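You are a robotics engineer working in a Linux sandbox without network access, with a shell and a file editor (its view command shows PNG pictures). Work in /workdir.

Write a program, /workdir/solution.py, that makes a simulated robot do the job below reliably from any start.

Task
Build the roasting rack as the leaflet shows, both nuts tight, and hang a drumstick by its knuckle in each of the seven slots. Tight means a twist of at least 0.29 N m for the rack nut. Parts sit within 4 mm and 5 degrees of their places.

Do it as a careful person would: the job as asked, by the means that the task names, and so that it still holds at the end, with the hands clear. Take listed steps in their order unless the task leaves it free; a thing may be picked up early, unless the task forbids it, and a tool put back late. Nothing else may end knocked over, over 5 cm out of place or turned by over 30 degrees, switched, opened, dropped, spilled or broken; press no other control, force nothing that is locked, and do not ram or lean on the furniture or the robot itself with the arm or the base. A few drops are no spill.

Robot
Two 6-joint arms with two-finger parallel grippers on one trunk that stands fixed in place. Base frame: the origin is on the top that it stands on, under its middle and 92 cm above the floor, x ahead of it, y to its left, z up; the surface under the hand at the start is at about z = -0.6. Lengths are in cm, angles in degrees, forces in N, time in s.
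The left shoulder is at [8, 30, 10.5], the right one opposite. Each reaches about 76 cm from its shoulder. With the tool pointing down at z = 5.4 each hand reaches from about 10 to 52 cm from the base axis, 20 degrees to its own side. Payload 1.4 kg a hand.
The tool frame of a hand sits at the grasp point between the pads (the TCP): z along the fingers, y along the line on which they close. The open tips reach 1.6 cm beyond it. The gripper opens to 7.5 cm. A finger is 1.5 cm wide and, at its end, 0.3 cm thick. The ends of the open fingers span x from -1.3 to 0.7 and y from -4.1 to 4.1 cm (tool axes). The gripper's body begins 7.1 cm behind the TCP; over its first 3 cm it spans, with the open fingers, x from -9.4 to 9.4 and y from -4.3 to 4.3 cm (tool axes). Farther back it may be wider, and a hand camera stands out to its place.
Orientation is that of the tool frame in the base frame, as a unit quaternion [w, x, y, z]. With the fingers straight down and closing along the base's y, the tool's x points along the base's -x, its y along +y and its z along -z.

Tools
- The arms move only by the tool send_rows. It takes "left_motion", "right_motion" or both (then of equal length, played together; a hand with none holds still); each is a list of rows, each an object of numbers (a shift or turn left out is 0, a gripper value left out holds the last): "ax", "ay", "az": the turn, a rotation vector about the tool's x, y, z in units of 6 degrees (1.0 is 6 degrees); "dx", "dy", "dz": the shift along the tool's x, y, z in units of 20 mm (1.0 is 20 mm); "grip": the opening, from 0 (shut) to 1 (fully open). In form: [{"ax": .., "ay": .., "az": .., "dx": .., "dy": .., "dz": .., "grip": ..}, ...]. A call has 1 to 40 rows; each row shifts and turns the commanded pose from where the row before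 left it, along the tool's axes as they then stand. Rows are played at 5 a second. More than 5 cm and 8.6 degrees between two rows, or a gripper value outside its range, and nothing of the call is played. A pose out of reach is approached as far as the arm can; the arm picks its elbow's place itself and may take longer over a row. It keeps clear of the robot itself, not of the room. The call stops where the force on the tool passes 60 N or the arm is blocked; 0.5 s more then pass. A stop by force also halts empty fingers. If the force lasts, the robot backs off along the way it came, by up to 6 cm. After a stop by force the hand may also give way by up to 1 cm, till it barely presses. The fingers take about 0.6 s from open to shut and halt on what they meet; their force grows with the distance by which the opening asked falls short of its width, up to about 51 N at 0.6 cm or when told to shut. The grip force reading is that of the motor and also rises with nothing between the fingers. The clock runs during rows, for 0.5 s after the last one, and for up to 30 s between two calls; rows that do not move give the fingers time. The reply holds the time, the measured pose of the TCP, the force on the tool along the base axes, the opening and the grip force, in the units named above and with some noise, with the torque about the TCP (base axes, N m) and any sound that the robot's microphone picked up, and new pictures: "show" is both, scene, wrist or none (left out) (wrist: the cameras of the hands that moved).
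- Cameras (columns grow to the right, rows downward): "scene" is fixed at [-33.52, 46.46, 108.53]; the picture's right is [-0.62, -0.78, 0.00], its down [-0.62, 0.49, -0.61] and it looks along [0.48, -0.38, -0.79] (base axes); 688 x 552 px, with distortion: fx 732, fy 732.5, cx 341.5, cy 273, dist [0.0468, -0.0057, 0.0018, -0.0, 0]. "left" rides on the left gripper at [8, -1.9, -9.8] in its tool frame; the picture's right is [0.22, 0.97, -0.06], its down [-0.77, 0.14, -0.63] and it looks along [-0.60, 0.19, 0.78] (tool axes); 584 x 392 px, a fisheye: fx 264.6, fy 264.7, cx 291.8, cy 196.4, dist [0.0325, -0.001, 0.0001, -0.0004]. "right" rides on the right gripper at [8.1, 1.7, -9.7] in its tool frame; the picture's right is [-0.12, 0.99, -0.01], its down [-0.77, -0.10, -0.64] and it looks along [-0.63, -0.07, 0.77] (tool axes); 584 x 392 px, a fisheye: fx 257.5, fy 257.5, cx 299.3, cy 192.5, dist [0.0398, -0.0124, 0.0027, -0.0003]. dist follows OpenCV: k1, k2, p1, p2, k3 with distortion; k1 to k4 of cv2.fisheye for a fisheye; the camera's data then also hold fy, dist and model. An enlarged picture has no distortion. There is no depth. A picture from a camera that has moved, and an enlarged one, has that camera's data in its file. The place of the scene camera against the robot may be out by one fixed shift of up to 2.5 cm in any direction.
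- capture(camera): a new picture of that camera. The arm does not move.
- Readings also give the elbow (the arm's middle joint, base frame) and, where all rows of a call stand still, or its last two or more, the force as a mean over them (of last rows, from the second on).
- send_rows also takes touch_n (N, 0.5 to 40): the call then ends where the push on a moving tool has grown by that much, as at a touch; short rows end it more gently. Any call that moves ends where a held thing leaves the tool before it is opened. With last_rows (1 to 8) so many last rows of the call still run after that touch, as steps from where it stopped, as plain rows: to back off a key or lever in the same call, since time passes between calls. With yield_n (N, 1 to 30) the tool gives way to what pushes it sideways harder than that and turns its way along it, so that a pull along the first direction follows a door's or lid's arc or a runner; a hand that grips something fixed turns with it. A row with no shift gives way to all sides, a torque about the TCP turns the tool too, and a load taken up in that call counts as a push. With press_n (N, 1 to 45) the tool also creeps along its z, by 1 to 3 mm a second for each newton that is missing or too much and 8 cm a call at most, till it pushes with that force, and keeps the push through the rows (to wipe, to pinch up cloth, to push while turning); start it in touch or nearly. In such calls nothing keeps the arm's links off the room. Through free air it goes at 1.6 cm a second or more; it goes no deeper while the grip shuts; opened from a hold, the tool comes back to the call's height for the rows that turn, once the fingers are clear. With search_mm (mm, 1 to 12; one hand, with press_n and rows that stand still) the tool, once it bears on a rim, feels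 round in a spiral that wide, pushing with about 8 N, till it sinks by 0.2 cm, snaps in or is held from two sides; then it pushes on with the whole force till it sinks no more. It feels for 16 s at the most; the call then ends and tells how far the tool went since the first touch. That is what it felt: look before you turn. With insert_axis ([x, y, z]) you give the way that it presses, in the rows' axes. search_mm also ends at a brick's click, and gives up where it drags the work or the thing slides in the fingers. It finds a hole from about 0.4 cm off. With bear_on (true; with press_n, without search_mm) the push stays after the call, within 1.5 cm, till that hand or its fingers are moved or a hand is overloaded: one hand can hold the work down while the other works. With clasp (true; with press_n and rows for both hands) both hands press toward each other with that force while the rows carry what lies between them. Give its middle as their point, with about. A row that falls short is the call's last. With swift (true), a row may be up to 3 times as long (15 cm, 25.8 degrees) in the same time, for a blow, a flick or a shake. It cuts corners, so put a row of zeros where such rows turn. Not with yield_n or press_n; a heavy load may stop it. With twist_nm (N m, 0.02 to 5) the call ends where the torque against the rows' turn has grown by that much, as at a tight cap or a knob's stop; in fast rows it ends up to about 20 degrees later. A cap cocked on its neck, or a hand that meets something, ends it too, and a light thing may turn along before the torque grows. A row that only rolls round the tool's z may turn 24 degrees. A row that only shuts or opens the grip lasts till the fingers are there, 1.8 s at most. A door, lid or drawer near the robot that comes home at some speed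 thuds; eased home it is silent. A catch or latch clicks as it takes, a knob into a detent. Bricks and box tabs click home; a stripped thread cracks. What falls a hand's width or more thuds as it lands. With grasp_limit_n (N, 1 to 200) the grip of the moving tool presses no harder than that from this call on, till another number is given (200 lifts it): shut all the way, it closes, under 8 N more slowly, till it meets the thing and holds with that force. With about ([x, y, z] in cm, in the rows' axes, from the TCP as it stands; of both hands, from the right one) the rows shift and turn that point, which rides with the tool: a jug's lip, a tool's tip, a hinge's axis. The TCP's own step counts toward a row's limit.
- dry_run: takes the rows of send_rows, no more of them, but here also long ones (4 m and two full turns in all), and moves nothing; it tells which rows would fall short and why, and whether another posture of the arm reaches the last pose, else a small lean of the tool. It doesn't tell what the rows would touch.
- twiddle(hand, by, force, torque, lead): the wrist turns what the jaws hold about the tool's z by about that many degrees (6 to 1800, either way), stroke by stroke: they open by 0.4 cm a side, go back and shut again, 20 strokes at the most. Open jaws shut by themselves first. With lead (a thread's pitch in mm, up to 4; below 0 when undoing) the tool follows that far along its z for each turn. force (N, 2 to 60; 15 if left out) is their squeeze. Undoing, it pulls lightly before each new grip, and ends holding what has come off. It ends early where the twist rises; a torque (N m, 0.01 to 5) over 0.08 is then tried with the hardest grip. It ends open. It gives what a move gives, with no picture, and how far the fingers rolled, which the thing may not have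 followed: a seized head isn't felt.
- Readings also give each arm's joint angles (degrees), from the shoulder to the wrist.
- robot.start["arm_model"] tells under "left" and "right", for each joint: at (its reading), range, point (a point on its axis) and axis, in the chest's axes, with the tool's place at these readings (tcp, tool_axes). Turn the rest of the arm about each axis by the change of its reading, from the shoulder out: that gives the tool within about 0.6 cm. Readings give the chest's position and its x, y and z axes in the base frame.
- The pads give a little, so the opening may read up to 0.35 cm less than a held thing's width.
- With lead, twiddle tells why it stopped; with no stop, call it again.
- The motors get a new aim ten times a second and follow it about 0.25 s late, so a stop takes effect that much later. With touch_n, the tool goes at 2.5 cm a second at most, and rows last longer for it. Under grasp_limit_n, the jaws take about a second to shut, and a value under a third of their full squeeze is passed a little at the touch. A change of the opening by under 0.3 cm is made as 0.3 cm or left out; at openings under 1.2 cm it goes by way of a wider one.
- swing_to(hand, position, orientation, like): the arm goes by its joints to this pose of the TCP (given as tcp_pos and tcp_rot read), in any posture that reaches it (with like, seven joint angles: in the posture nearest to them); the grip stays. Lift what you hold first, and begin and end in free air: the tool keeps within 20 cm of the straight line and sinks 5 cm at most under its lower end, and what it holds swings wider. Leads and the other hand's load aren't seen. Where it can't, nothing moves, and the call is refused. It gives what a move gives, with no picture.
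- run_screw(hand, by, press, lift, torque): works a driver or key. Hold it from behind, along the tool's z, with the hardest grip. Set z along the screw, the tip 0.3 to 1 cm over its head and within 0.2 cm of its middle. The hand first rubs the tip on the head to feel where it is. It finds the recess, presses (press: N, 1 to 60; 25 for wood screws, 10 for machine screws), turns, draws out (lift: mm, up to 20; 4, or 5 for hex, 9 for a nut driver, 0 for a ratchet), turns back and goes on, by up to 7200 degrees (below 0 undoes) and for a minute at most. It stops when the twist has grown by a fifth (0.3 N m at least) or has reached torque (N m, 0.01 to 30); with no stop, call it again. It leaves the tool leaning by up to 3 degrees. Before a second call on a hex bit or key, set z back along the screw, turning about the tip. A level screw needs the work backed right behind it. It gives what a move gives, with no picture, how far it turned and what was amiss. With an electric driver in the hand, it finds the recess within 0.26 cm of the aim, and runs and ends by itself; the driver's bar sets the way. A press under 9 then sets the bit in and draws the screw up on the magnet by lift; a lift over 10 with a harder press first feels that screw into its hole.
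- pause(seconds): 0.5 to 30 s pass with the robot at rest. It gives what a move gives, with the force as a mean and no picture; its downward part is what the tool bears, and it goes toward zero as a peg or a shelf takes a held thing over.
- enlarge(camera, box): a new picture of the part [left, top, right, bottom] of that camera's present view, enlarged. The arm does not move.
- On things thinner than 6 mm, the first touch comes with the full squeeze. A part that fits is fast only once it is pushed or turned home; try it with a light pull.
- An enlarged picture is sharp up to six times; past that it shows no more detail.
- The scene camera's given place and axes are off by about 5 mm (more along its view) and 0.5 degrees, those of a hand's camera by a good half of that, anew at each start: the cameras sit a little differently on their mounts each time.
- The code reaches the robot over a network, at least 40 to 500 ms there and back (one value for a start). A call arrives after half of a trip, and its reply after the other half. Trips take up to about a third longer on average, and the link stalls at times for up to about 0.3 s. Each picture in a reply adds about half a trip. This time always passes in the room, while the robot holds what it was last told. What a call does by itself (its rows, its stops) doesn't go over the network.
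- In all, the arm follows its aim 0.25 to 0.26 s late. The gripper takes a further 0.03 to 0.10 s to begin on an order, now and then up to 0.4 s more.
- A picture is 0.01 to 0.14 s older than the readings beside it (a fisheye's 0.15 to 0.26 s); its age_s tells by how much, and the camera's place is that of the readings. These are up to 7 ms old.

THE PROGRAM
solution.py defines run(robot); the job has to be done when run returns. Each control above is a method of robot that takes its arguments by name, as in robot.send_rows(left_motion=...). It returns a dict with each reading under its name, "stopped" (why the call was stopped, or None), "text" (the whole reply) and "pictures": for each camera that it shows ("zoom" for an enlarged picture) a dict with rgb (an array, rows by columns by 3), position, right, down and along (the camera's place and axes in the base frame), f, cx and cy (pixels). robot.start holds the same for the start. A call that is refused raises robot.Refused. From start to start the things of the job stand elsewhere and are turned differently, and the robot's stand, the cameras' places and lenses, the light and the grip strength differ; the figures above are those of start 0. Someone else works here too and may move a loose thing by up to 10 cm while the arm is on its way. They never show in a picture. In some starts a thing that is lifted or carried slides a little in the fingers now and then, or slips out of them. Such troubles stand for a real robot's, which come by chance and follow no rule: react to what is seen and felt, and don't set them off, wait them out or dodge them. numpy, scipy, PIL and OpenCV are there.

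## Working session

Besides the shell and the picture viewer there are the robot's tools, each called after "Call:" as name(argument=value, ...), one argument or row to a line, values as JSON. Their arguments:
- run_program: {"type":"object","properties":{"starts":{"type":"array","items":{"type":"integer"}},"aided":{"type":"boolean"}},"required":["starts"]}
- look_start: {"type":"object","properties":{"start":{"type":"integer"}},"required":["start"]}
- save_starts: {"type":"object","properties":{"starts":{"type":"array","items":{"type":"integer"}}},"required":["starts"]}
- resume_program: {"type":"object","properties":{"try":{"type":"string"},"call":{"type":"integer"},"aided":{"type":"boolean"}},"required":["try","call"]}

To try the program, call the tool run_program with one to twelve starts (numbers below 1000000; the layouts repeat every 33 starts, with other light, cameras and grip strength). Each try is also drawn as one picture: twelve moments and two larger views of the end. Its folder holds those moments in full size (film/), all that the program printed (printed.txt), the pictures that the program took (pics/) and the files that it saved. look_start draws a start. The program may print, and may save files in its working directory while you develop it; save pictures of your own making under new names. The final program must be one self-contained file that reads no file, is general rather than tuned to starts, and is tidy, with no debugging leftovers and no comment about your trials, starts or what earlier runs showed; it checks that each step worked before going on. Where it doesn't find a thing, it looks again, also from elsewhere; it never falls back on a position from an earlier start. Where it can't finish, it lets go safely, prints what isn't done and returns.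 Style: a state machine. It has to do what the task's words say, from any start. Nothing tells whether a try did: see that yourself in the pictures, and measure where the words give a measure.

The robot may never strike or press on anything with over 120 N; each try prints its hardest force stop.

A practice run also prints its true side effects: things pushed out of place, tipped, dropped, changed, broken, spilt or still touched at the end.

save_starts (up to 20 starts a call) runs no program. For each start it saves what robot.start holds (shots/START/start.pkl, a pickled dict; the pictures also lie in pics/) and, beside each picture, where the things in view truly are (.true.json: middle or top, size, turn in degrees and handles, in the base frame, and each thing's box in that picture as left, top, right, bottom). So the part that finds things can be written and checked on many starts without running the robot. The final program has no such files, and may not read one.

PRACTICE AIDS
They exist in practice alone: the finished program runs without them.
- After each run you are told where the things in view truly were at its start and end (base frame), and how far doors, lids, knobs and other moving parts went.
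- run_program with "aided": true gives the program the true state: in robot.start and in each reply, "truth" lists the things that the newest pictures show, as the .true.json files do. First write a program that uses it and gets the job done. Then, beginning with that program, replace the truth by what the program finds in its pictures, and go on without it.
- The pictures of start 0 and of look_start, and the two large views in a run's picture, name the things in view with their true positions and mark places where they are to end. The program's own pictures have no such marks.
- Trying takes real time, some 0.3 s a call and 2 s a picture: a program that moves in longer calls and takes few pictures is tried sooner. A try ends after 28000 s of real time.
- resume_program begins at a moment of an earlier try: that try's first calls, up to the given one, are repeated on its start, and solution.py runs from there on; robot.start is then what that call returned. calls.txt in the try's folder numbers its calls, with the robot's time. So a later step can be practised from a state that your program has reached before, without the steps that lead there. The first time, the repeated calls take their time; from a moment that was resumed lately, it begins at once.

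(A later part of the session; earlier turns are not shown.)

```bash
cd /workdir && cat src/kin.py src/arm.py
```

```text
import collections
import contextlib
import copy
import math

import cv2
import numpy as np
from scipy import linalg, ndimage, optimize, spatial
from scipy.spatial.transform import Rotation

# ---------------------------------------------------------------- geometry
X, Y, Z = np.eye(3)
DOWN = np.diag([-1.0, 1.0, -1.0])


def norm(v):
    return np.linalg.norm(v, axis=-1)


def unit(v):
    return np.asarray(v, float) / np.maximum(norm(v), 1e-12)[..., None]


def turn(axis, angle=1.0):
    """Rotation matrices of the rotation vectors axis * angle, in degrees."""
    w = np.radians(np.asarray(axis, float) * np.asarray(angle, float)[..., None])
    return Rotation.from_rotvec(w.reshape(-1, 3)).as_matrix().reshape(w.shape + (3,))


def turn_of(R):
    return np.degrees(Rotation.from_matrix(R[..., :3, :3]).as_rotvec())


def pose(R=np.eye(3), p=(0, 0, 0)):
    T = np.zeros(np.broadcast_shapes(R.shape[:-2], np.shape(p)[:-1]) + (4, 4))
    T[..., :3, :3], T[..., :3, 3], T[..., 3, 3] = R[..., :3, :3], p, 1
    return T


def inv(T):
    return np.linalg.inv(T)


def apply(T, points):
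    return np.asarray(points, float) @ T[:3, :3].T + T[:3, 3]


def shifted(T, d):
    return pose(T, T[..., :3, 3] + d)


def wrap(angle, period=360.0):
    return (angle + period / 2) % period - period / 2


def heading(v):
    return np.degrees(np.arctan2(v[..., 1], v[..., 0]))


def combinations(*values):
    """Every combination of the given values, as one flat array for each."""
    return [a.ravel() for a in np.meshgrid(*values, indexing="ij")]


def line(A, B, step=1.0, step_deg=5.0):
    """Poses from A, which is left out, straight to B."""
    w, d = turn_of(inv(A) @ B), B[:3, 3] - A[:3, 3]
    shares = np.linspace(0, 1, 1 + max(1, math.ceil(norm(d) / step), math.ceil(norm(w) / step_deg)))[1:]
    return pose(A[:3, :3] @ turn(w, shares), A[:3, 3] + d * shares[:, None])


# -------------------------------------------------------------- kinematics
UPPER, FORE, FORE_RISE = 26.4, math.hypot(24.5, 6.0), math.atan2(6.0, 24.5)
WRIST_DROP, WRIST_TO_TCP = 7.4, np.array([4.4, 0.0, 16.63])
JOINT_AXES = (2, 1, 1, 1, 0, 2)
SIDE = {"left": 1.0, "right": -1.0}
LOW = np.array([-145.0, -50.0, 28.0, -87.5, -87.5, -117.5])
HIGH = np.array([145.0, 115.0, 160.0, 87.5, 87.5, 117.5])


def foot(hand):
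    return np.array([6.0, 30.0 * SIDE[hand], 10.5])


def chain(hand, q):
    """Frames at the six joints and the tool, for angles (azimuth, shoulder, elbow, pitch, sway, roll)."""
    angles = np.radians(np.asarray(q) - (0, 0, 90, 90, 0, 0))
    offsets = (foot(hand), (2, 0, 0), (0, 0, UPPER), (24.5, 0, 6), (0, 0, -WRIST_DROP), (0, 0, 0))
    T, frames = np.eye(4), []
    for k, (offset, axis) in enumerate(zip(offsets, JOINT_AXES)):
        step = np.zeros(angles.shape[:-1] + (4, 4)) + pose(p=offset)
        a, b, sine = (axis + 1) % 3, (axis + 2) % 3, np.sin(angles[..., k])
        step[..., a, a] = step[..., b, b] = np.cos(angles[..., k])
        step[..., b, a], step[..., a, b] = sine, -sine
        T = T @ step
        frames.append(T)
    return frames + [T @ pose(DOWN, DOWN @ WRIST_TO_TCP)]


def forward(hand, q):
    return chain(hand, q)[-1]


def inverse(hand, T):
    """Joint angles for tool poses, whatever the limits; not a number beyond the arm's length."""
    w = T[..., :3, 3] - T[..., :3, :3] @ WRIST_TO_TCP - foot(hand)
    M = turn(Z, -heading(w)) @ T[..., :3, :3] @ DOWN
    pitch = np.arctan2(M[..., 0, 2], M[..., 2, 2])
    sway, roll = -np.arcsin(np.clip(M[..., 1, 2], -1, 1)), np.arctan2(M[..., 1, 0], M[..., 1, 1])
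    r, h = norm(w[..., :2]) - 2 + WRIST_DROP * np.sin(pitch), w[..., 2] + WRIST_DROP * np.cos(pitch)
    cosine = (r * r + h * h - UPPER ** 2 - FORE ** 2) / (2 * UPPER * FORE)
    bend = np.arccos(np.where(abs(cosine) < 0.985, cosine, np.nan))
    shoulder, elbow = np.arctan2(r, h) - np.arctan2(FORE * np.sin(bend), UPPER + FORE * cosine), bend + FORE_RISE
    return np.degrees(np.stack([np.radians(heading(w)), shoulder, elbow, pitch + math.pi - shoulder - elbow, sway, roll], -1))


def slack(q):
    """Degrees left to the nearest joint limit; below zero where the angles are out of reach."""
    return np.nan_to_num(np.minimum(q - LOW, HIGH - q).min(-1), nan=-90.0)


def effort(a, b):
    """Roughly how far the arm has to move between joint angles."""
    return norm((a - b) * (0.8, 0.8, 0.7, 0.5, 0.4, 0.25))


def read_pose(reply, hand):
    w, x, y, z = reply[hand + "_tcp_rot"]
    return pose(Rotation.from_quat([x, y, z, w]).as_matrix(), reply[hand + "_tcp_pos"])


# --------------------------------------------------------------------- arms
class Trouble(Exception):
    """A step did not go as planned."""


FULL_OPENING = 7.5
FRICTION, STIFFNESS = np.array([0.15, 0.55, 0.52, 0.35, 0.3, 0.27]), np.array([80, 80, 75, 10, 10, 10])
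FINGER_BALLS = np.array([(x, y, z, r) for y, z, r, xs in (
    (0.15, 1.2, 0.4, (-0.6, 0.3)), (0.45, 0, 0.55, (-1.3, 0.2)), (0.85, -1.5, 0.9, (-2.7, -1.4, -0.1)),
    (1.4, -3.3, 1.4, (-4.4, -2.5, -0.6)), (1.8, -5.3, 1.8, (-7, -4, -1))) for x in xs])
HAND_BALLS = np.array([(*p, 1.9) for p in ring(3.3, 7, (-4.4, 0, -8))] + [(-4.4, 0, z, 3.3) for z in (-10, -14, -18)])
N_HAND_BALLS = 2 * len(FINGER_BALLS) + len(HAND_BALLS) + 3
LINK_BALLS = {1: np.array([(0, 0, z, 4.5) for z in (17, 24)]),
              2: np.array([(x, 0, 5.5, 4.2) for x in (2, 8, 14, 20, 24.5)]),
              3: np.array([(0, 0, -6, 4.5), (4, 0, -6, 4.0), (-4, 0, -6, 4.0)])}
WIDE = (0, -0.85), 1.1


def dangle(tool, hold):
    """The pose into which a drumstick swings when its knuckle is held lightly."""
    y, knuckle = tool[..., :3, 1], (tool @ hold @ (0, 0, KNUCKLE_MIDDLE, 1))[..., :3]
    x = unit(np.cross(y, Z))
    return pose(np.stack([x, y, np.cross(x, y)], -1), knuckle - KNUCKLE_MIDDLE * np.cross(x, y))


class Arm:
    """One arm. Its joint angles are those of the motors; its poses are the true ones."""

    def __init__(self, robot, hand, calibration):
        self.robot, self.hand, self.calibration = robot, hand, calibration
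        self.lens, self.reply = robot.start["pictures"][hand], robot.start
        self.aim = self.sent = self.q
        self.span, self.squeeze, self.sag, self.play = FULL_OPENING, 200, np.zeros(6), np.zeros(6)
        self.load = self.by = self.hold = self.grasped = self.lift = self.wide = None
        self.rest, self.idle_twists = np.array([0.0, -20, 84, 86, 0, 0]), [0.06]

    @property
    def q(self):
        return inverse(self.hand, read_pose(self.reply, self.hand))

    @property
    def opening(self):
        return self.reply[self.hand + "_opening"]

    @property
    def grip_force(self):
        return self.reply[self.hand + "_finger_force"]

    @property
    def force(self):
        return np.array(self.reply.get(self.hand + "_mean force") or self.reply[self.hand + "_wrist_force"])

    @property
    def torque(self):
        return np.array(self.reply[self.hand + "_ft_torque"])

    def tool(self, q=None):
        """The tool's pose at these angles, or where it stands."""
        q = self.q if q is None else q
        true = q + self.calibration.offset(self.hand, q) + self.play
        return shifted(forward(self.hand, true), self.calibration.stand(self.hand))

    def angles(self, poses):
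        q = inverse(self.hand, shifted(poses, -self.calibration.stand(self.hand))) - self.play
        return q - self.calibration.offset(self.hand, q - self.calibration.offset(self.hand, q))

    def nearest(self, poses, give=15):
        """Joint angles along poses; at a joint's limit the tool keeps its place and turns by up to so many degrees."""
        def misfit(q, target):
            off = inv(target) @ self.tool(q)
            return np.r_[60 * off[:3, 3], turn_of(off) * (1.4, 1, 1)]

        path = np.vstack([self.aim, self.angles(poses)])
        for k in np.nonzero(slack(path[1:]) < 0)[0]:
            guess = np.clip(path[k + 1] if slack(path[k + 1]) > -30 else path[k], LOW, HIGH)
            fit = optimize.least_squares(misfit, guess, bounds=(LOW, HIGH), args=(poses[k],), ftol=1e-3, max_nfev=25)
            if norm(fit.fun) > give:
                raise Trouble("a pose is out of reach")
            path[k + 1] = fit.x
        return path[1:]

    def balls(self, q, span=None):
        """Centres and radii of balls over the fingers (tips first), hand and links; with no span given also over the load."""
        load = self.load if span is None else None
        finger = FINGER_BALLS + (0, (max(self.span, self.opening) if span is None else span) / 2, 0, 0)
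        eye = self.calibration.camera(self.hand)[:3, 3]
        hand = [np.stack([finger, finger * (1, -1, 1, 1)], 1).reshape(-1, 4), HAND_BALLS,
                np.c_[np.linspace(eye + (0.8, 0, -0.7), (2, 0, -12.5), 3), [1.6, 1.4, 1.4]]]
        if load:
            hand.append(np.c_[apply(self.hold, load.balls[:, :3]), load.balls[:, 3]])
        frames, groups = chain(self.hand, q + self.calibration.offset(self.hand, q)), {6: np.vstack(hand), **LINK_BALLS}
        centres = [g[:, :3] @ frames[k][..., :3, :3].swapaxes(-1, -2) + frames[k][..., None, :3, 3] for k, g in groups.items()]
        radii = [g[:, 3] for g in groups.values()]
        if load and self.by == "knuckle":
            hanging = dangle(frames[6], self.hold)
            centres.append(load.balls[:, :3] @ hanging[..., :3, :3].swapaxes(-1, -2) + hanging[..., None, :3, 3])
            radii.append(load.balls[:, 3])
        return np.concatenate(centres, -2) + self.calibration.stand(self.hand), np.concatenate(radii)

    def send(self, path, span=None, lead=0.0, swift=False):
        """Play a row for each of these joint angles, led by so many degrees; the first row sets the fingers' span."""
        orders = np.vstack([self.sent, np.clip(path + self.sag + lead, LOW - 0.4, HIGH + 0.4)])
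        poses, longest = forward(self.hand, orders), np.array([4.8, 8.3]) * (3 if swift else 1)
        poses = np.concatenate([poses[:1]] + [line(a, b, *longest) for a, b in zip(poses, poses[1:])])
        steps = inv(poses[:-1]) @ poses[1:]
        rows = [dict(zip(("ax", "ay", "az", "dx", "dy", "dz"), map(float, r)))
                for r in np.c_[turn_of(steps) / 6, steps[:, :3, 3] / 2]]
        if span is not None:
            self.span, rows[0]["grip"] = span, float(np.clip(span / FULL_OPENING, 0, 1))
        self.wide = None
        for first in range(0, len(rows), 40):
            self.reply = self.robot.send_rows(swift=swift, grasp_limit_n=self.squeeze,
                                              **{self.hand + "_motion": rows[first:first + 40]})
            why = self.reply["stopped"] or "out of reach" in self.reply["text"] and "the arm fell short"
            if why:
                self.start_afresh()
                raise Trouble(why)
        self.aim, self.sent = np.array(path[-1]), orders[-1]

    def start_afresh(self):
        """After a call that ended early, make the pose that is read the one from which the next rows start."""
        self.aim = self.sent = self.q
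        with contextlib.suppress(self.robot.Refused):
            self.reply = self.robot.swing_to(hand=self.hand, position=self.reply[self.hand + "_tcp_pos"],
                                             orientation=self.reply[self.hand + "_tcp_rot"])

    def wait(self, rows=2):
        self.send([self.aim] * rows, lead=self.sent - self.aim - self.sag)

    def grip(self, span, squeeze=200):
        self.squeeze = squeeze
        self.send([self.aim], span, self.sent - self.aim - self.sag)

    def pinch(self, width, squeeze):
        """Shut the fingers lightly. They keep the force of their first touch, so it may take some goes from close by."""
        for gap in (0, *(0.38, 0.35, 0.41) * 3):
            if gap:
                self.grip(self.opening + gap, 1)
            for limit in (1, 2, 4):
                self.grip(0, limit)
                if self.opening < width + 0.25:
                    break
            if self.grip_force < squeeze + 1.4:
                break
        self.squeeze = squeeze

    def sweep(self, way):
        """Go through joint angles, starting and ending each stretch softly."""
        corners, path, speed = np.vstack([self.aim, way]), [], 2.5 if self.load else 4.0
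        for a, b in zip(corners, corners[1:]):
            poses = forward(self.hand, np.linspace(a, b, 9))
            steps = inv(poses[:-1]) @ poses[1:]
            length = np.maximum(norm(steps[:, :3, 3]), norm(turn_of(steps)) / 1.8).sum()
            pace = np.minimum(np.arange(1, math.ceil(length / speed) + 3), 3.0)
            pace = np.cumsum(np.minimum(pace, pace[::-1]))
            path.append(a + np.outer(pace / pace[-1], b - a))
        self.play = np.zeros(6)
        self.send(np.vstack(path))

    def follow(self, poses, swift=False, give=15, press=0.0):
        """Go through poses, each joint led by what its friction holds it back.

        To press, the joints are led so that the tool would sink by so many cm and pushes straight down where it can't."""
        path = self.nearest(np.asarray(poses), give)
        moved = path - np.vstack([[self.q] * 3, path])[:-3]
        rise = (forward(self.hand, path[:, None] + np.eye(6) / 2) - forward(self.hand, path[:, None] - np.eye(6) / 2))[..., 2, 3]
        bearing = rise / STIFFNESS * (-press / (rise ** 2 / STIFFNESS).sum(1))[:, None]
        self.send(path, lead=FRICTION * np.tanh(moved / 0.15) + bearing, swift=swift)

    def slide(self, target, step=1.0, give=15):
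        self.follow(line(self.tool(self.aim), target, step), give=give)

    def bear(self, target, press):
        self.slide(target, 0.2)
        self.follow([target] * 4, press=press * np.arange(1, 5) / 4)

    def circle(self, centre, radius, press):
        self.follow(shifted(centre, [*ring(radius, 10, 0)[np.arange(11) % 10], (0, 0, 0)]), press=press)

    def creep(self, target, points=(0, 0, 0), within=0.08, tries=4):
        """Work against sag and friction until the readings put these points of the tool on the target."""
        for _ in range(tries):
            if norm((apply(self.tool(), points) - apply(target, points)) * (1, 1, 0.6)).max() < within:
                break
            self.follow([target])
            self.sag = np.clip(self.sag + 0.4 * (self.aim - self.q), -1, 1)

    def picture(self, centre, half):
        reply = self.robot.enlarge(camera=self.hand, box=zoom_box(self.lens, centre, half))
        return self.calibration.view(reply["pictures"]["zoom"], self.hand, self.opening)

    def glance(self):
        """A wide picture from where the hand stands; it also tells the joints' play."""
        if self.wide is None:
            self.wide = self.picture(*WIDE)
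            self.calibration.locate(self.wide)
            self.play = self.wide.play
        return self.wide

    def look(self, points, margin=1.0):
        """A picture that is enlarged on these points."""
        wide = self.glance()
        seen = apply(inv(wide.T), np.reshape(points, (-1, 3)))
        depth = np.maximum(seen[:, 2:], 0.45 * norm(seen)[:, None])
        lo, hi = ((seen[:, :2] - margin) / depth).min(0), ((seen[:, :2] + margin) / depth).max(0)
        hi[1] = max(hi[1], 2 * WIDE[0][1] - lo[1])
        view = self.picture((lo + hi) / 2, np.clip((hi - lo).max() / 2, 0.25, 1.4))
        self.calibration.place(view, wide.play)
        view.doubt = wide.doubt
        return view
```

```bash
cd /workdir && cat src/room.py src/plan.py
```

```text
# ----------------------------------------------------------------- the room
BOARD, UNKNOWN_HEIGHT, ELBOW_ROOM, WRISTS_APART, CUPBOARD_FRONT, CUPBOARD_HEIGHT = 0.8, 23, 13, 19.5, 34, 49
SPACE = np.array([(-30, -95, 0), (80, 75, 60)])
TIP_ALLOWANCE = np.repeat([1.3, 0.9, 0.5], [4, 4, 6])
# Rounded boxes that cover each part: centre, half sizes, rounding.
SOLIDS = {
    "tray": [solid for side in (-1, 1) for solid in (
        ((0, side * (TRAY_HALF[1] - 0.3), TRAY_RIM / 2), (TRAY_HALF[0] - 0.3, 0, TRAY_RIM / 2 - 0.3), 0.3),
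        ((side * (TRAY_HALF[0] - 0.3), 0, TRAY_RIM / 2), (0, TRAY_HALF[1] - 0.3, TRAY_RIM / 2 - 0.3), 0.3),
        ((side * SOCKET_X, 0, SOCKET_TOP / 2), (0.75, 0.75, SOCKET_TOP / 2 - 0.3), 0.3))],
    "post": [((0, 0, 7.4), (0, 0, 6.9), 0.7)],
    "rail": [((0, 0, -RAIL_THICKNESS / 2), (*RAIL_HALF - 0.15, 0), 0.15)],
    "nut": [((0, 0, 0.85), (0.4, 0.4, 0), 0.85)],
    "drumstick": [((0, 0, 0.4), (0, 0, 0), 1.1), ((0, 0, -2.5), (0, 0, 1.5), 0.7), ((0, 0, -7.2), (0, 0, 1.3), 1.95)],
}
TWIST_NEEDED, TWIST_AIM = 0.29, 0.4


class Part:
    """A piece of the kit or a drumstick. Its home is where it was last taken from, its seat its place in the rack, if any."""

    def __init__(self, kind, T, scale):
        self.kind, self.T, self.scale, self.home = kind, T, scale, None
        self.seat, self.failures, self.unseen, self.shifts, self.turns, self.twists = None, 0, 0, 0, 0, []
        self.balls = scale * np.array([
            (*p, r) for c, half, r in SOLIDS[kind]
            for p in c + np.transpose(combinations(*[np.linspace(-h, h, 1 + math.ceil(h)) for h in half]))])

    def tight(self):
        """Whether a nut has taken enough twist; the more strokes have slipped on it, the less reserve is asked."""
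        return max(self.twists, default=0) > np.interp(len(self.twists), (1, 7), (TWIST_AIM, TWIST_NEEDED))

    def at(self, *point):
        """The frame at a point of the part, given in nominal sizes."""
        return self.T @ pose(p=np.array(point) * self.scale)

    def points(self):
        return apply(self.T, self.balls[:, :3])

    def upright(self):
        return self.T[2, 2] > 0.7

    def shape(self):
        """The name of the outline that shows where the part rests."""
        if self.kind == "post" and self.upright():
            return "standing post"
        return "knuckle" if self.kind == "drumstick" and self.seat else self.kind

    def corners(self):
        return corners_of(self.shape(), self.T, self.scale)

    def solids(self):
        return [(self.at(*c), np.array(half) * self.scale, r * self.scale) for c, half, r in SOLIDS[self.kind]]


def distance(solid, points):
    T, half, rounding = solid
    d = abs((points - T[:3, 3]) @ T[:3, :3]) - half
    return norm(np.maximum(d, 0)) + np.minimum(d.max(-1), 0) - rounding


class Room:
    """What the arms have to keep clear of, and ways between it."""

    def __init__(self, arms):
        self.arms, self.parts, self.missing, self.random = arms, [], [], np.random.default_rng(0)
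        self.tall, self.worked, self.field = 0, np.array([foot(hand) - X * x for hand in SIDE for x in (0, 30)]), None

    def all(self, kind):
        return [p for p in self.parts if p.kind == kind]

    def loose(self, kind):
        return [p for p in self.all(kind) if p.seat is None]

    def fitted(self, kind):
        return [p for p in self.all(kind) if p.seat is not None]

    def other(self, arm):
        return self.arms[arm is self.arms[0]]

    def whim(self, part, shape=None):
        """Chance terms for the merits of plans, so that a part with which things went wrong is tried in other ways."""
        return self.random.normal(0, 0.12 * min(part.failures, 4), shape)

    def chart(self, views):
        heights = ndimage.maximum_filter(relief(views, grid(*SPACE, 0.4, 0)), 9)
        self.tall = sample(np.float32(heights + 2 * (heights > 0)), (grid(*SPACE, 1.0, 0) - SPACE[0])[..., :2] / 0.4)

    def fence(self):
        """Map the distance to tall things, to the robot's mast and feet, and to the unknown beyond the parts' area."""
        self.worked = np.vstack([self.worked] + [p.points() for p in self.parts])
        floor, sides = grid(*SPACE, 1.0, 0), spatial.ConvexHull(self.worked[:, :2]).equations
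        beyond, x, y = (floor[..., :2] @ sides[:, :2].T + sides[:, 2]).max(-1), floor[..., 0], floor[..., 1]
        mast, feet = np.hypot(x + 3, y), np.hypot(x - foot("left")[0], abs(y) - foot("left")[1])
        heights = np.max([self.tall * (beyond > 1), UNKNOWN_HEIGHT * (beyond > ELBOW_ROOM), 99 * (mast < 6.3), 8 * (mast < 8),
                          15 * (feet < 6), 99 * (y > self.worked[:, 1].max() + ELBOW_ROOM - 2)], 0)
        z = np.arange(SPACE[1, 2])
        free = (z >= heights[..., None]) & ((z < CUPBOARD_HEIGHT) | (x < CUPBOARD_FRONT)[..., None])
        self.field = np.float32(ndimage.distance_transform_edt(free).swapaxes(0, 1))

    def to_surroundings(self, centres, radii):
        return ndimage.map_coordinates(self.field, np.moveaxis(centres - SPACE[0], -1, 0), order=1, mode="nearest") - radii

    def to_parts(self, centres, radii, skip):
        """The gap, up to 5 cm, between each of these balls and the parts."""
        gaps = np.full(centres.shape[:-1], 5.0)
        for solid in [s for p in self.parts if p not in skip for s in p.solids()]:
            reach = abs(solid[0][:3, :3]) @ solid[1] + solid[2] + 5 + radii[:, None]
            near = np.nonzero((abs(centres - solid[0][:3, 3]) < reach).all(-1))
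            gaps[near] = np.minimum(gaps[near], distance(solid, centres[near]) - radii[near[-1]])
        return gaps

    def overlap(self, part, T, skip):
        return -self.to_parts(apply(T, part.balls[:, :3]), part.balls[:, 3], [part, *skip]).min()

    def vacant(self, part, poses, skip=()):
        """Those of these poses in which there is room for a part."""
        centres, radii = np.array([apply(T, part.balls[:, :3]) for T in poses]), part.balls[:, 3]
        return poses[np.minimum(self.to_parts(centres, radii, [part, *skip]), self.to_surroundings(centres, radii)).min(1) > 0.7]

    def gaps(self, arm, q, span=None, skip=(), beside=None):
        """Gaps by row of joint angles, kind of obstacle and ball of the arm.

        The other arm is at rest, or at all the angles given beside. A missing post or rack may stand anywhere."""
        other, frames, (centres, radii) = self.other(arm), chain(arm.hand, q), arm.balls(q, span)
        beside = other.rest[None] if beside is None else beside
        others, sizes = other.balls(beside, FULL_OPENING)
        apart = spatial.distance.cdist(centres.reshape(-1, 3), others.reshape(-1, 3)) - np.tile(sizes, len(others))
        wrists = spatial.distance.cdist(frames[4][:, :3, 3], chain(other.hand, beside)[4][:, :3, 3]).min(1, keepdims=True)
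        from_upper = (centres - frames[1][:, None, :3, 3]) @ frames[1][:, :3, :3]
        from_upper[..., 2] -= np.clip(from_upper[..., 2], 0, UPPER)
        wrist_out = ((frames[5] - frames[0])[:, :3, 3] * frames[0][:, :3, 0]).sum(1)
        floor = POST_LENGTH + 2 if any(p.kind in ("post", "tray") for p in self.missing) else BOARD
        return np.stack([self.to_parts(centres, radii, [arm.load, *skip]), self.to_surroundings(centres, radii),
                         centres[..., 2] - floor - radii, apart.min(1).reshape(len(q), -1) - radii - 1, wrists - WRISTS_APART + 0 * radii,
                         np.where(np.arange(len(radii)) < N_HAND_BALLS, norm(from_upper) - radii - 5.6, wrist_out[:, None] - 2)], 1)

    def clearance(self, arm, q):
        return self.gaps(arm, q).min((1, 2))

    def comfort(self, arm, stages, span, skip, beside=None, give=0):
        """From 0 (barely) to 1 (easily), or below 0: how well the arm can take each choice of pose in all its stages.

        In a stage with give, the joints may fall short by so many degrees."""
        angles = [arm.angles(poses) for poses in stages]
        comfort = np.minimum((slack(np.array(angles)).T + give).min(1) / 12, 1)
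        for q in angles:
            live = comfort > 0
            if live.any():
                gaps = self.gaps(arm, q[live], span, skip, beside).min(1)
                gaps[:, :len(TIP_ALLOWANCE)] += TIP_ALLOWANCE
                comfort[live] = np.minimum(comfort[live], gaps.min(1) / 1.5)
        return comfort

    def roomy(self, arm, poses):
        """Joint angles for those of these poses that lie in free air, and their indices."""
        q = arm.angles(poses)
        k = np.nonzero(slack(q) > 2)[0]
        k = k[self.clearance(arm, q[k]) > 2.5] if len(k) else k
        return q[k], k

    def route(self, arm, goal):
        """Joint angles that lead to the goal through free air; near its ends the way may be as tight as they are."""
        ends, beside = np.array([arm.aim, goal]), self.other(arm).aim[None]
        room, trees = self.gaps(arm, ends, beside=beside).min(2), ([ends[:1]], [ends[1:]])

        def allowed(q, margin):
            needed = (room - 0.3 + 0.05 * margin * effort(q[:, None], ends)[..., None]).min(1)
            return (self.gaps(arm, q, beside=beside).min(2) > np.minimum(needed, margin)).all(1)

        def free(a, b, margin):
            q = np.linspace(a, b, 3 + int(effort(a, b)))
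            return allowed(q[::5], margin).all() and allowed(q, margin).all()

        def shortened(way, margin):
            k = next(k for k in range(len(way) - 1, 0, -1) if k == 1 or free(way[0], way[k], margin))
            return [way[k]] + (shortened(way[k:], margin) if k < len(way) - 1 else [])

        if free(*ends, 2):
            return [goal]
        for margin, spread in zip(*combinations((2, 1, 1, 0.6, 0.6), (6, 12, 25, 45))):
            aside = self.random.normal(0, spread, (600, 6)) * (1, 1, 1, 0.5, 0.5, 1) * (self.random.random((600, 6)) < 0.6)
            aside[:, 3] -= aside[:, 1] + aside[:, 2]
            twigs = [self.random.choice([way[-1] for way in tree], 200) for tree in trees]
            vias = np.clip(self.random.permutation(np.vstack([np.linspace(*ends, 200), *twigs])) + aside, LOW + 1, HIGH - 1)
            vias = vias[allowed(vias, margin + 0.3)][:80]
            for via in vias[np.argsort(effort(vias[:, None], ends).sum(1))]:
                ways = []
                for tree in trees:
                    way = min(tree, key=lambda w: effort(w[-1], via))
                    if free(way[-1], via, margin):
                        ways.append(np.vstack([way, via]))
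                        tree.append(ways[-1])
                if len(ways) == 2:
                    return shortened(np.vstack([ways[0], ways[1][-2::-1]]), margin)
        raise Trouble("there is no free way")

    def viewpoints(self, arm, target, side, reach):
        """Joint angles from which the camera sees the target from about that side and distance, with their faults."""
        n = 1200
        sides = unit(unit(side) + self.random.normal(0, 0.25, (n, 3)))
        eyes = target + sides * reach * self.random.uniform(0.85, 1.4, (n, 1))
        rays = unit(np.c_[self.random.uniform(-0.3, 0.3, n), self.random.uniform(-0.75, -0.45, n), np.ones(n)])
        aimed = turn(unit(np.cross(sides, rays)), np.degrees(np.arccos(-(rays * sides).sum(1))))
        cameras = pose(turn(sides, self.random.uniform(0, 360, n)) @ aimed, eyes)
        q, k = self.roomy(arm, cameras @ inv(arm.calibration.camera(arm.hand)))
        faults = norm(eyes[k] - target - unit(side) * reach) + 0.03 * norm(q - arm.aim) + 10 * bool(arm.load)
        return [(fault, arm, angles) for fault, angles in zip(faults, q)]


# ------------------------------------------------------------------- grasps
TIP, PAD_MIDDLE, PAD_HALF = 1.6, -0.15, 0.85
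WIDTHS = {"post": POST_WIDTH, "rail": SLOT_PITCH - 2 * SLOT_HALF, "nut": 2 * NUT_RADIUS, "knuckle": 2 * KNUCKLE_RADIUS, "drumstick": 3.9}
SPANS, BRACING_SPAN, HANGING_SPAN = {"post": 4.0, "rail": 5.25, "nut": 4.6, "knuckle": 4.2, "drumstick": 5.5}, 1.1, 3.6
HANGING_PLACE, HANGING_WAY, HANGING_LAG = 1.85, ((3.3, 1.4), (2.1, 1.2), (0, 0.7), (0, 4)), 15

HOPELESS = -5
Plan = collections.namedtuple("Plan", "merit arm part grasp goal")
Turning = collections.namedtuple("Turning", "merit grasp high low brace")


def best(choices):
    return max(choices, key=lambda choice: choice.merit)


def share_out(table, urgency=1):
    """One plan from each row and column of a table, such that their merits add up best."""
    merits = np.multiply([[plan.merit for plan in row] for row in table], urgency)
    return [table[i][j] for i, j in zip(*optimize.linear_sum_assignment(merits, maximize=True))]


def leaning(yaw, lean, spot, depth):
    """Tool poses that lean from straight down, the camera's side sinking, with the spot so deep between the tips."""
    R = turn(Z, yaw) @ turn(Y, -np.asarray(lean, float)) @ DOWN
    return pose(R, spot - R[..., 0] * PAD_MIDDLE - R[..., 2] * (TIP - np.asarray(depth)[..., None]))


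def lean_of(up):
    """The lean at which this direction of the tool points upward."""
    return math.degrees(math.atan2(-up[0], -up[2]))


def plumb(yaw, up):
    """A tool pose with this yaw in which this direction of the tool points upward."""
    tool = leaning(yaw, lean_of(up), np.zeros(3), 0.0)
    return pose(turn(unit(np.cross(tool[:3, 1], Z)), math.degrees(math.asin(up[1])))) @ tool


def tip_depth(height, lean):
    """How deep a spot at this height over a floor can lie between tips that lean so far."""
    return (height - PAD_HALF * abs(np.sin(np.radians(lean)))) / np.cos(np.radians(lean))


def nut_grasps(yaw, lean, scale):
    return leaning(yaw, lean, Z * 1.15 * scale, tip_depth(1.15 * scale - 0.2, lean))


def lowest_tip(tools, span):
    x, y = combinations((PAD_MIDDLE - PAD_HALF, PAD_MIDDLE + PAD_HALF), (-span / 2, span / 2))
    return (tools[..., 2, :2] @ (x, y)).min(-1) + tools[..., 2, 2:] @ (TIP, 1)


def underside(part, T):
    return (T[..., 2, :3] @ part.balls[:, :3].T - part.balls[:, 3]).min(-1) + T[..., 2, 3]


def footing(part, T):
    """The point of the floor under the middle of a part that rests at T."""
    return np.r_[apply(T, part.balls[:, :3].mean(0))[:2], underside(part, T)]


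def spun(part, R, places, step=30):
    """Poses in which a part, tilted like R and turned any way round, rests with its middle on one of these places."""
    poses = pose(turn(Z, range(0, 360, step)) @ R) @ pose(p=-part.balls[:, :3].mean(0))
    return np.concatenate([shifted(poses, place - np.outer(underside(part, poses), Z)) for place in places])


def stopovers(room, part, tray):
    """Free poses in which a part can be set down to be taken anew; a nut that has tipped gets nearer to upright."""
    if part.kind == "rail":
        yaw, x, along = combinations([*range(45, 136, 15), *range(-135, -44, 15)], (-5, 0, 5), (-4.5, -2, 0, 2, 4.5))
        stops = tray.at(0, 0, TRAY_RIM + RAIL_THICKNESS) @ pose(turn(Z, yaw), np.outer(x, X)) @ pose(p=np.outer(along, X))
        holders = inv(stops)[:, :2] @ np.transpose([post.home[:, 3] for post in room.fitted("post")])
        return room.vacant(part, stops[(abs(holders) > RAIL_HALF[:, None] * part.scale + 2).any(1).all(1)], [tray])
    places = [footing(part, T) for T in [part.T] + [p.home for p in room.fitted(part.kind)]]
    if part.kind == "drumstick":
        return room.vacant(part, spun(part, part.T[:3, :3], [*places, *ring(5, 4, places[0])], 45))
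    R = turn(Y, 90 * (part.T[2, 2] < -0.5)) if part.kind == "nut" else part.T[:3, :3]
    return room.vacant(part, spun(part, R, [*places, tray.at(0, 0, TRAY_FLOOR)[:3, 3]]))


def across(drumstick, along, side, lean, roll):
    """Tool poses that close across a lying drumstick, so far along it."""
    T, depth = drumstick.T, tip_depth(0.95 * drumstick.scale - abs(roll) / 70, lean)
    spots = apply(T, np.outer(along, drumstick.scale * Z))
    return pose(turn(T[:3, 2], roll), spots) @ leaning(heading(np.outer(side, T[:3, 2])), lean, np.zeros(3), depth)


def grasps(part):
    """Tool poses, in the frame of a resting part, by which it can be carried, and what speaks against each."""
    T, s, floor = part.T, part.scale, underside(part, part.T)
    if part.kind == "post":
        yaw, lean, height = combinations(range(0, 360, 90), (-110, -90, *range(-50, 61, 10), 90, 110), (4, 7.5, 10.5, 12.3))
        picks = T @ leaning(yaw, lean, np.outer(height, Z * s), 1.4)
        against = abs(lean - 10) / 300 + np.clip((abs(lean) - 40) / 25, 0, 0.7) + 99 * ((abs(lean) <= 60) & (height < 10))
    elif part.kind == "drumstick":
        side, lean, roll = combinations((1, -1), range(-50, 51, 10), range(-24, 25, 8))
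        picks, against = across(part, -7.0, side, lean, roll), abs(lean) / 200 + abs(roll) / 100
    elif part.kind == "nut":
        yaw, lean = combinations(range(0, 360, 30), range(-180, 180, 10))
        picks = T @ leaning(yaw, lean, Z * 1.15 * s, 0.9)
        against = abs(picks[:, 2, 1]) + abs(picks[:, 2, 0]) / 4
    else:
        yaw, lean, tab = combinations((90, -90), range(0, 51, 10), (-1, 0, 1))
        spots = np.c_[tab * SLOT_PITCH / 2, np.where(tab, 2.35, -2.35), np.full(len(tab), -RAIL_THICKNESS / 2)]
        picks, raised = T @ leaning(yaw, lean, spots * s, tip_depth(1.1 * s, lean)), T[2, 3] > 1.5
        floor, against = floor * (not raised), 0.1 * abs(tab) + (abs(lean - 25) / 200 if raised else lean / 5)
    return inv(T) @ shifted(picks, np.outer(np.maximum(floor + 0.08 - lowest_tip(picks, WIDTHS[part.kind]), 0), Z)), against


def before(part, picks, share=1.0):
    """Where the hand stands just before it closes in, or this share of the way there."""
    return shifted(picks, share * (-6 * picks[..., :3, 2] if part.kind == "post" else 4.5 * Z))


def raising(drumstick):
    """The shifts of the knuckle that raise a lying drumstick about its thick end; close to an arm's foot, they lead straight up."""
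    T, radius = drumstick.T, (8.4 + KNUCKLE_MIDDLE) * drumstick.scale
    arc = np.linspace(math.asin(np.clip(T[2, 2], 0, 0.93)), math.asin(0.93), 12)
    roomy = min(norm(T[:2, 3] - foot(hand)[:2]) for hand in SIDE) > 15
    rises = radius * (np.outer(np.cos(arc), unit(T[:3, 2] * (1, 1, 0)) * roomy) + np.outer(np.sin(arc), Z))
    return rises - rises[0]


def merit_of(comfort):
    """A grasp with little room counts as much worse, and one with none as hopeless."""
    return comfort - 3 * np.maximum(0.25 - comfort, 0) - 9 * (comfort <= 0)


def pick_comfort(room, arm, part, picks, by, then=()):
    stages = [before(part, picks, share) for share in (0, 1, 0.33, 0.67)] + [shifted(picks, shift) for shift in then]
    return room.comfort(arm, stages, SPANS[by] * part.scale, [part], give=np.repeat((0, 35), (4, len(then))))


def plan_carry(room, arm, part, goals, rise, worth=0.0):
    """The grasp and the goal that suit best for setting a part down from so far above."""
    if arm.load:
        holds, against, comfort = inv(arm.hold)[None], np.zeros(1), np.ones(1)
    else:
        holds, against = grasps(part)
        holds, against = holds[against < 9], against[against < 9]
        comfort = pick_comfort(room, arm, part, part.T @ holds, part.kind)
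    comfort = np.repeat(comfort[:, None], len(goals), 1)
    live = np.nonzero(comfort > 0)
    ends = goals[live[1]] @ holds[live[0]]
    comfort[live] = np.minimum(comfort[live], room.comfort(arm, [ends, shifted(ends, rise * Z)], WIDTHS[part.kind] + 1, [part]))
    merit = merit_of(comfort) + worth - (against + room.whim(part, len(holds)))[:, None]
    k, goal = np.unravel_index(merit.argmax(), merit.shape)
    return Plan(merit.max(), arm, part, holds[k], goals[goal])


def stroke(room, arm, seat, grasp, skip):
    """The widest range of turns about a nut's axis, highest first, that the arm can make with this grasp."""
    yaws, run, longest = np.arange(0, -720, -10), [], []
    poses = seat @ pose(turn(Z, yaws[:36])) @ grasp
    comfort = room.comfort(arm, [shifted(poses, Z * rise) for rise in (0.3, 1.0)], SPANS["nut"], skip)
    for yaw, free in zip(yaws, np.tile(comfort > 0.08, 2)):
        run = run + [yaw] if free else []
        longest = max(longest, run, key=len)
    return (longest[0], longest[-1]) if longest else (0, 0)


def bracing(room, helper, rail, x, beside):
    """A pose, in the rail's frame, in which a hand bears on the rail away from the nut at x and from the arm beside it."""
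    along, yaw, lean = combinations(-np.sign(x) * SLOT_PITCH * np.array([0.25, 0.75, 1.25]), range(0, 360, 30), range(-20, 61, 10))
    braces = leaning(yaw, lean, np.outer(along, X * rail.scale), tip_depth(0, lean))
    comfort = room.comfort(helper, [shifted(rail.T @ braces, Z * rise) for rise in (0.5, 3)], BRACING_SPAN, [], beside)
    merit = merit_of(np.minimum(comfort, 0.6)) + abs(along) / 40 - abs(lean - 10) / 200
    return braces[merit.argmax()] if merit.max() > -0.2 else None


def turning(room, arm, rail, x, lean):
    """How an arm can turn a nut at this end of the rail with this lean, if possible while the other hand braces the rack."""
    seat, grasp, ways = rail.at(x, 0, 0), nut_grasps(0, lean, rail.scale), []
    top, bottom = stroke(room, arm, seat, grasp, [nut for nut in room.all("nut") if nut.seat == x])
    for high, low in {(top, bottom), (top, max(top - 110, bottom)), (min(bottom + 110, top), bottom)}:
        poses = seat @ pose(turn(Z, np.linspace(high, low, 6)), 0.5 * Z) @ grasp
        brace = bracing(room, room.other(arm), rail, x, arm.angles(poses)) if high - low > 20 else None
        merit = merit_of(min((high - low - 20) / 140, 0.5)) + min(high - low, 170) / 250 - abs(lean - 15) / 100
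        ways.append(Turning(merit + 0.5 * (brace is not None), grasp, high, low, brace))
    return best(ways)


def plan_nut(room, arm, nut, ways):
    """How an arm would take a nut; the goal is the way in which it would turn it."""
    def plan(way):
        if arm.load or nut.seat:
            return Plan(way.merit + room.whim(nut), arm, nut, None, way)
        turns = pose(turn(Z, np.arange(0, 360, 15))) @ way.grasp
        comfort = pick_comfort(room, arm, nut, nut.T @ turns, "nut") if nut.T[2, 2] > 0.5 else np.full(len(turns), 10 * nut.T[2, 2] - 10)
        comfort += 0.1 * np.maximum(np.minimum(np.roll(comfort, 2), np.roll(comfort, -2)), 0)
        return Plan(way.merit + merit_of(min(comfort.max(), 0.6)) + room.whim(nut), arm, nut, turns[comfort.argmax()], way)

    return best(map(plan, ways))


def knuckle_spot(rail, slot, out, up):
    """Where a knuckle's middle is, so far out of its slot and above the rail."""
    return rail.at(slot[0], slot[1] * (HANGING_PLACE + out), KNUCKLE_MIDDLE + up)[:3, 3]


def hanging_ways(room, arm, rail, slot, skip=()):
    """Yaws and leans with which the hand can bring a knuckle into a slot, and the merit of each."""
    yaw, lean = combinations(np.arange(0, 360, 15), range(-20, 46, 5))
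    poses = [leaning(yaw + heading(rail.T[:3, 1]), lean, knuckle_spot(rail, slot, *step), 0.8) for step in HANGING_WAY]
    merit = merit_of(np.minimum(room.comfort(arm, poses, 3.4, skip), 0.6)) - 0.2 * abs(np.sin(np.radians(yaw)))
    return yaw + heading(rail.T[:3, 1]), lean, merit - abs(lean - 12) / 200 + np.minimum(lean, 0) / 80


def knuckle_picks(room, arm, part):
    """Tool poses that take a loose drumstick, the leans at which it will then hang straight, and the merit of each."""
    if part.upright():
        yaw, lean, side, roll = combinations(range(0, 360, 30), range(-10, 41, 10), [0], [0])
        picks = leaning(yaw, lean, part.at(0, 0, KNUCKLE_MIDDLE)[:3, 3], 0.9)
    else:
        side, lean, roll = combinations((1, -1), range(-30, 41, 10), (0, -8, 8, -16, 16))
        picks = across(part, KNUCKLE_MIDDLE, side, lean, roll)
    rises = raising(part)
    comfort = pick_comfort(room, arm, part, picks, "knuckle", [*rises[5::3], rises[-1] + 4 * Z])
    merit = merit_of(np.minimum(comfort, 0.6)) - abs(lean) / 200 - abs(roll) / 25
    return picks, lean + side * HANGING_LAG, merit + room.whim(part, len(merit))


def plan_drumstick(room, part, slots, ways):
    """For each slot, the best plan to hang this drumstick there; the hanging ways are given by arm and slot."""
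    def plan(arm, slot):
        (poses, straight, here), (_, leans, there) = picks[arm], ways[arm, slot]
        merit = here + (there - abs(straight[:, None] - leans) / 80).max(1)
        return Plan(merit.max(), arm, part, inv(part.T) @ poses[merit.argmax()], slot)

    picks = {arm: knuckle_picks(room, arm, part) for arm in room.arms}
    return [best(plan(arm, slot) for arm in room.arms) for slot in slots]
```

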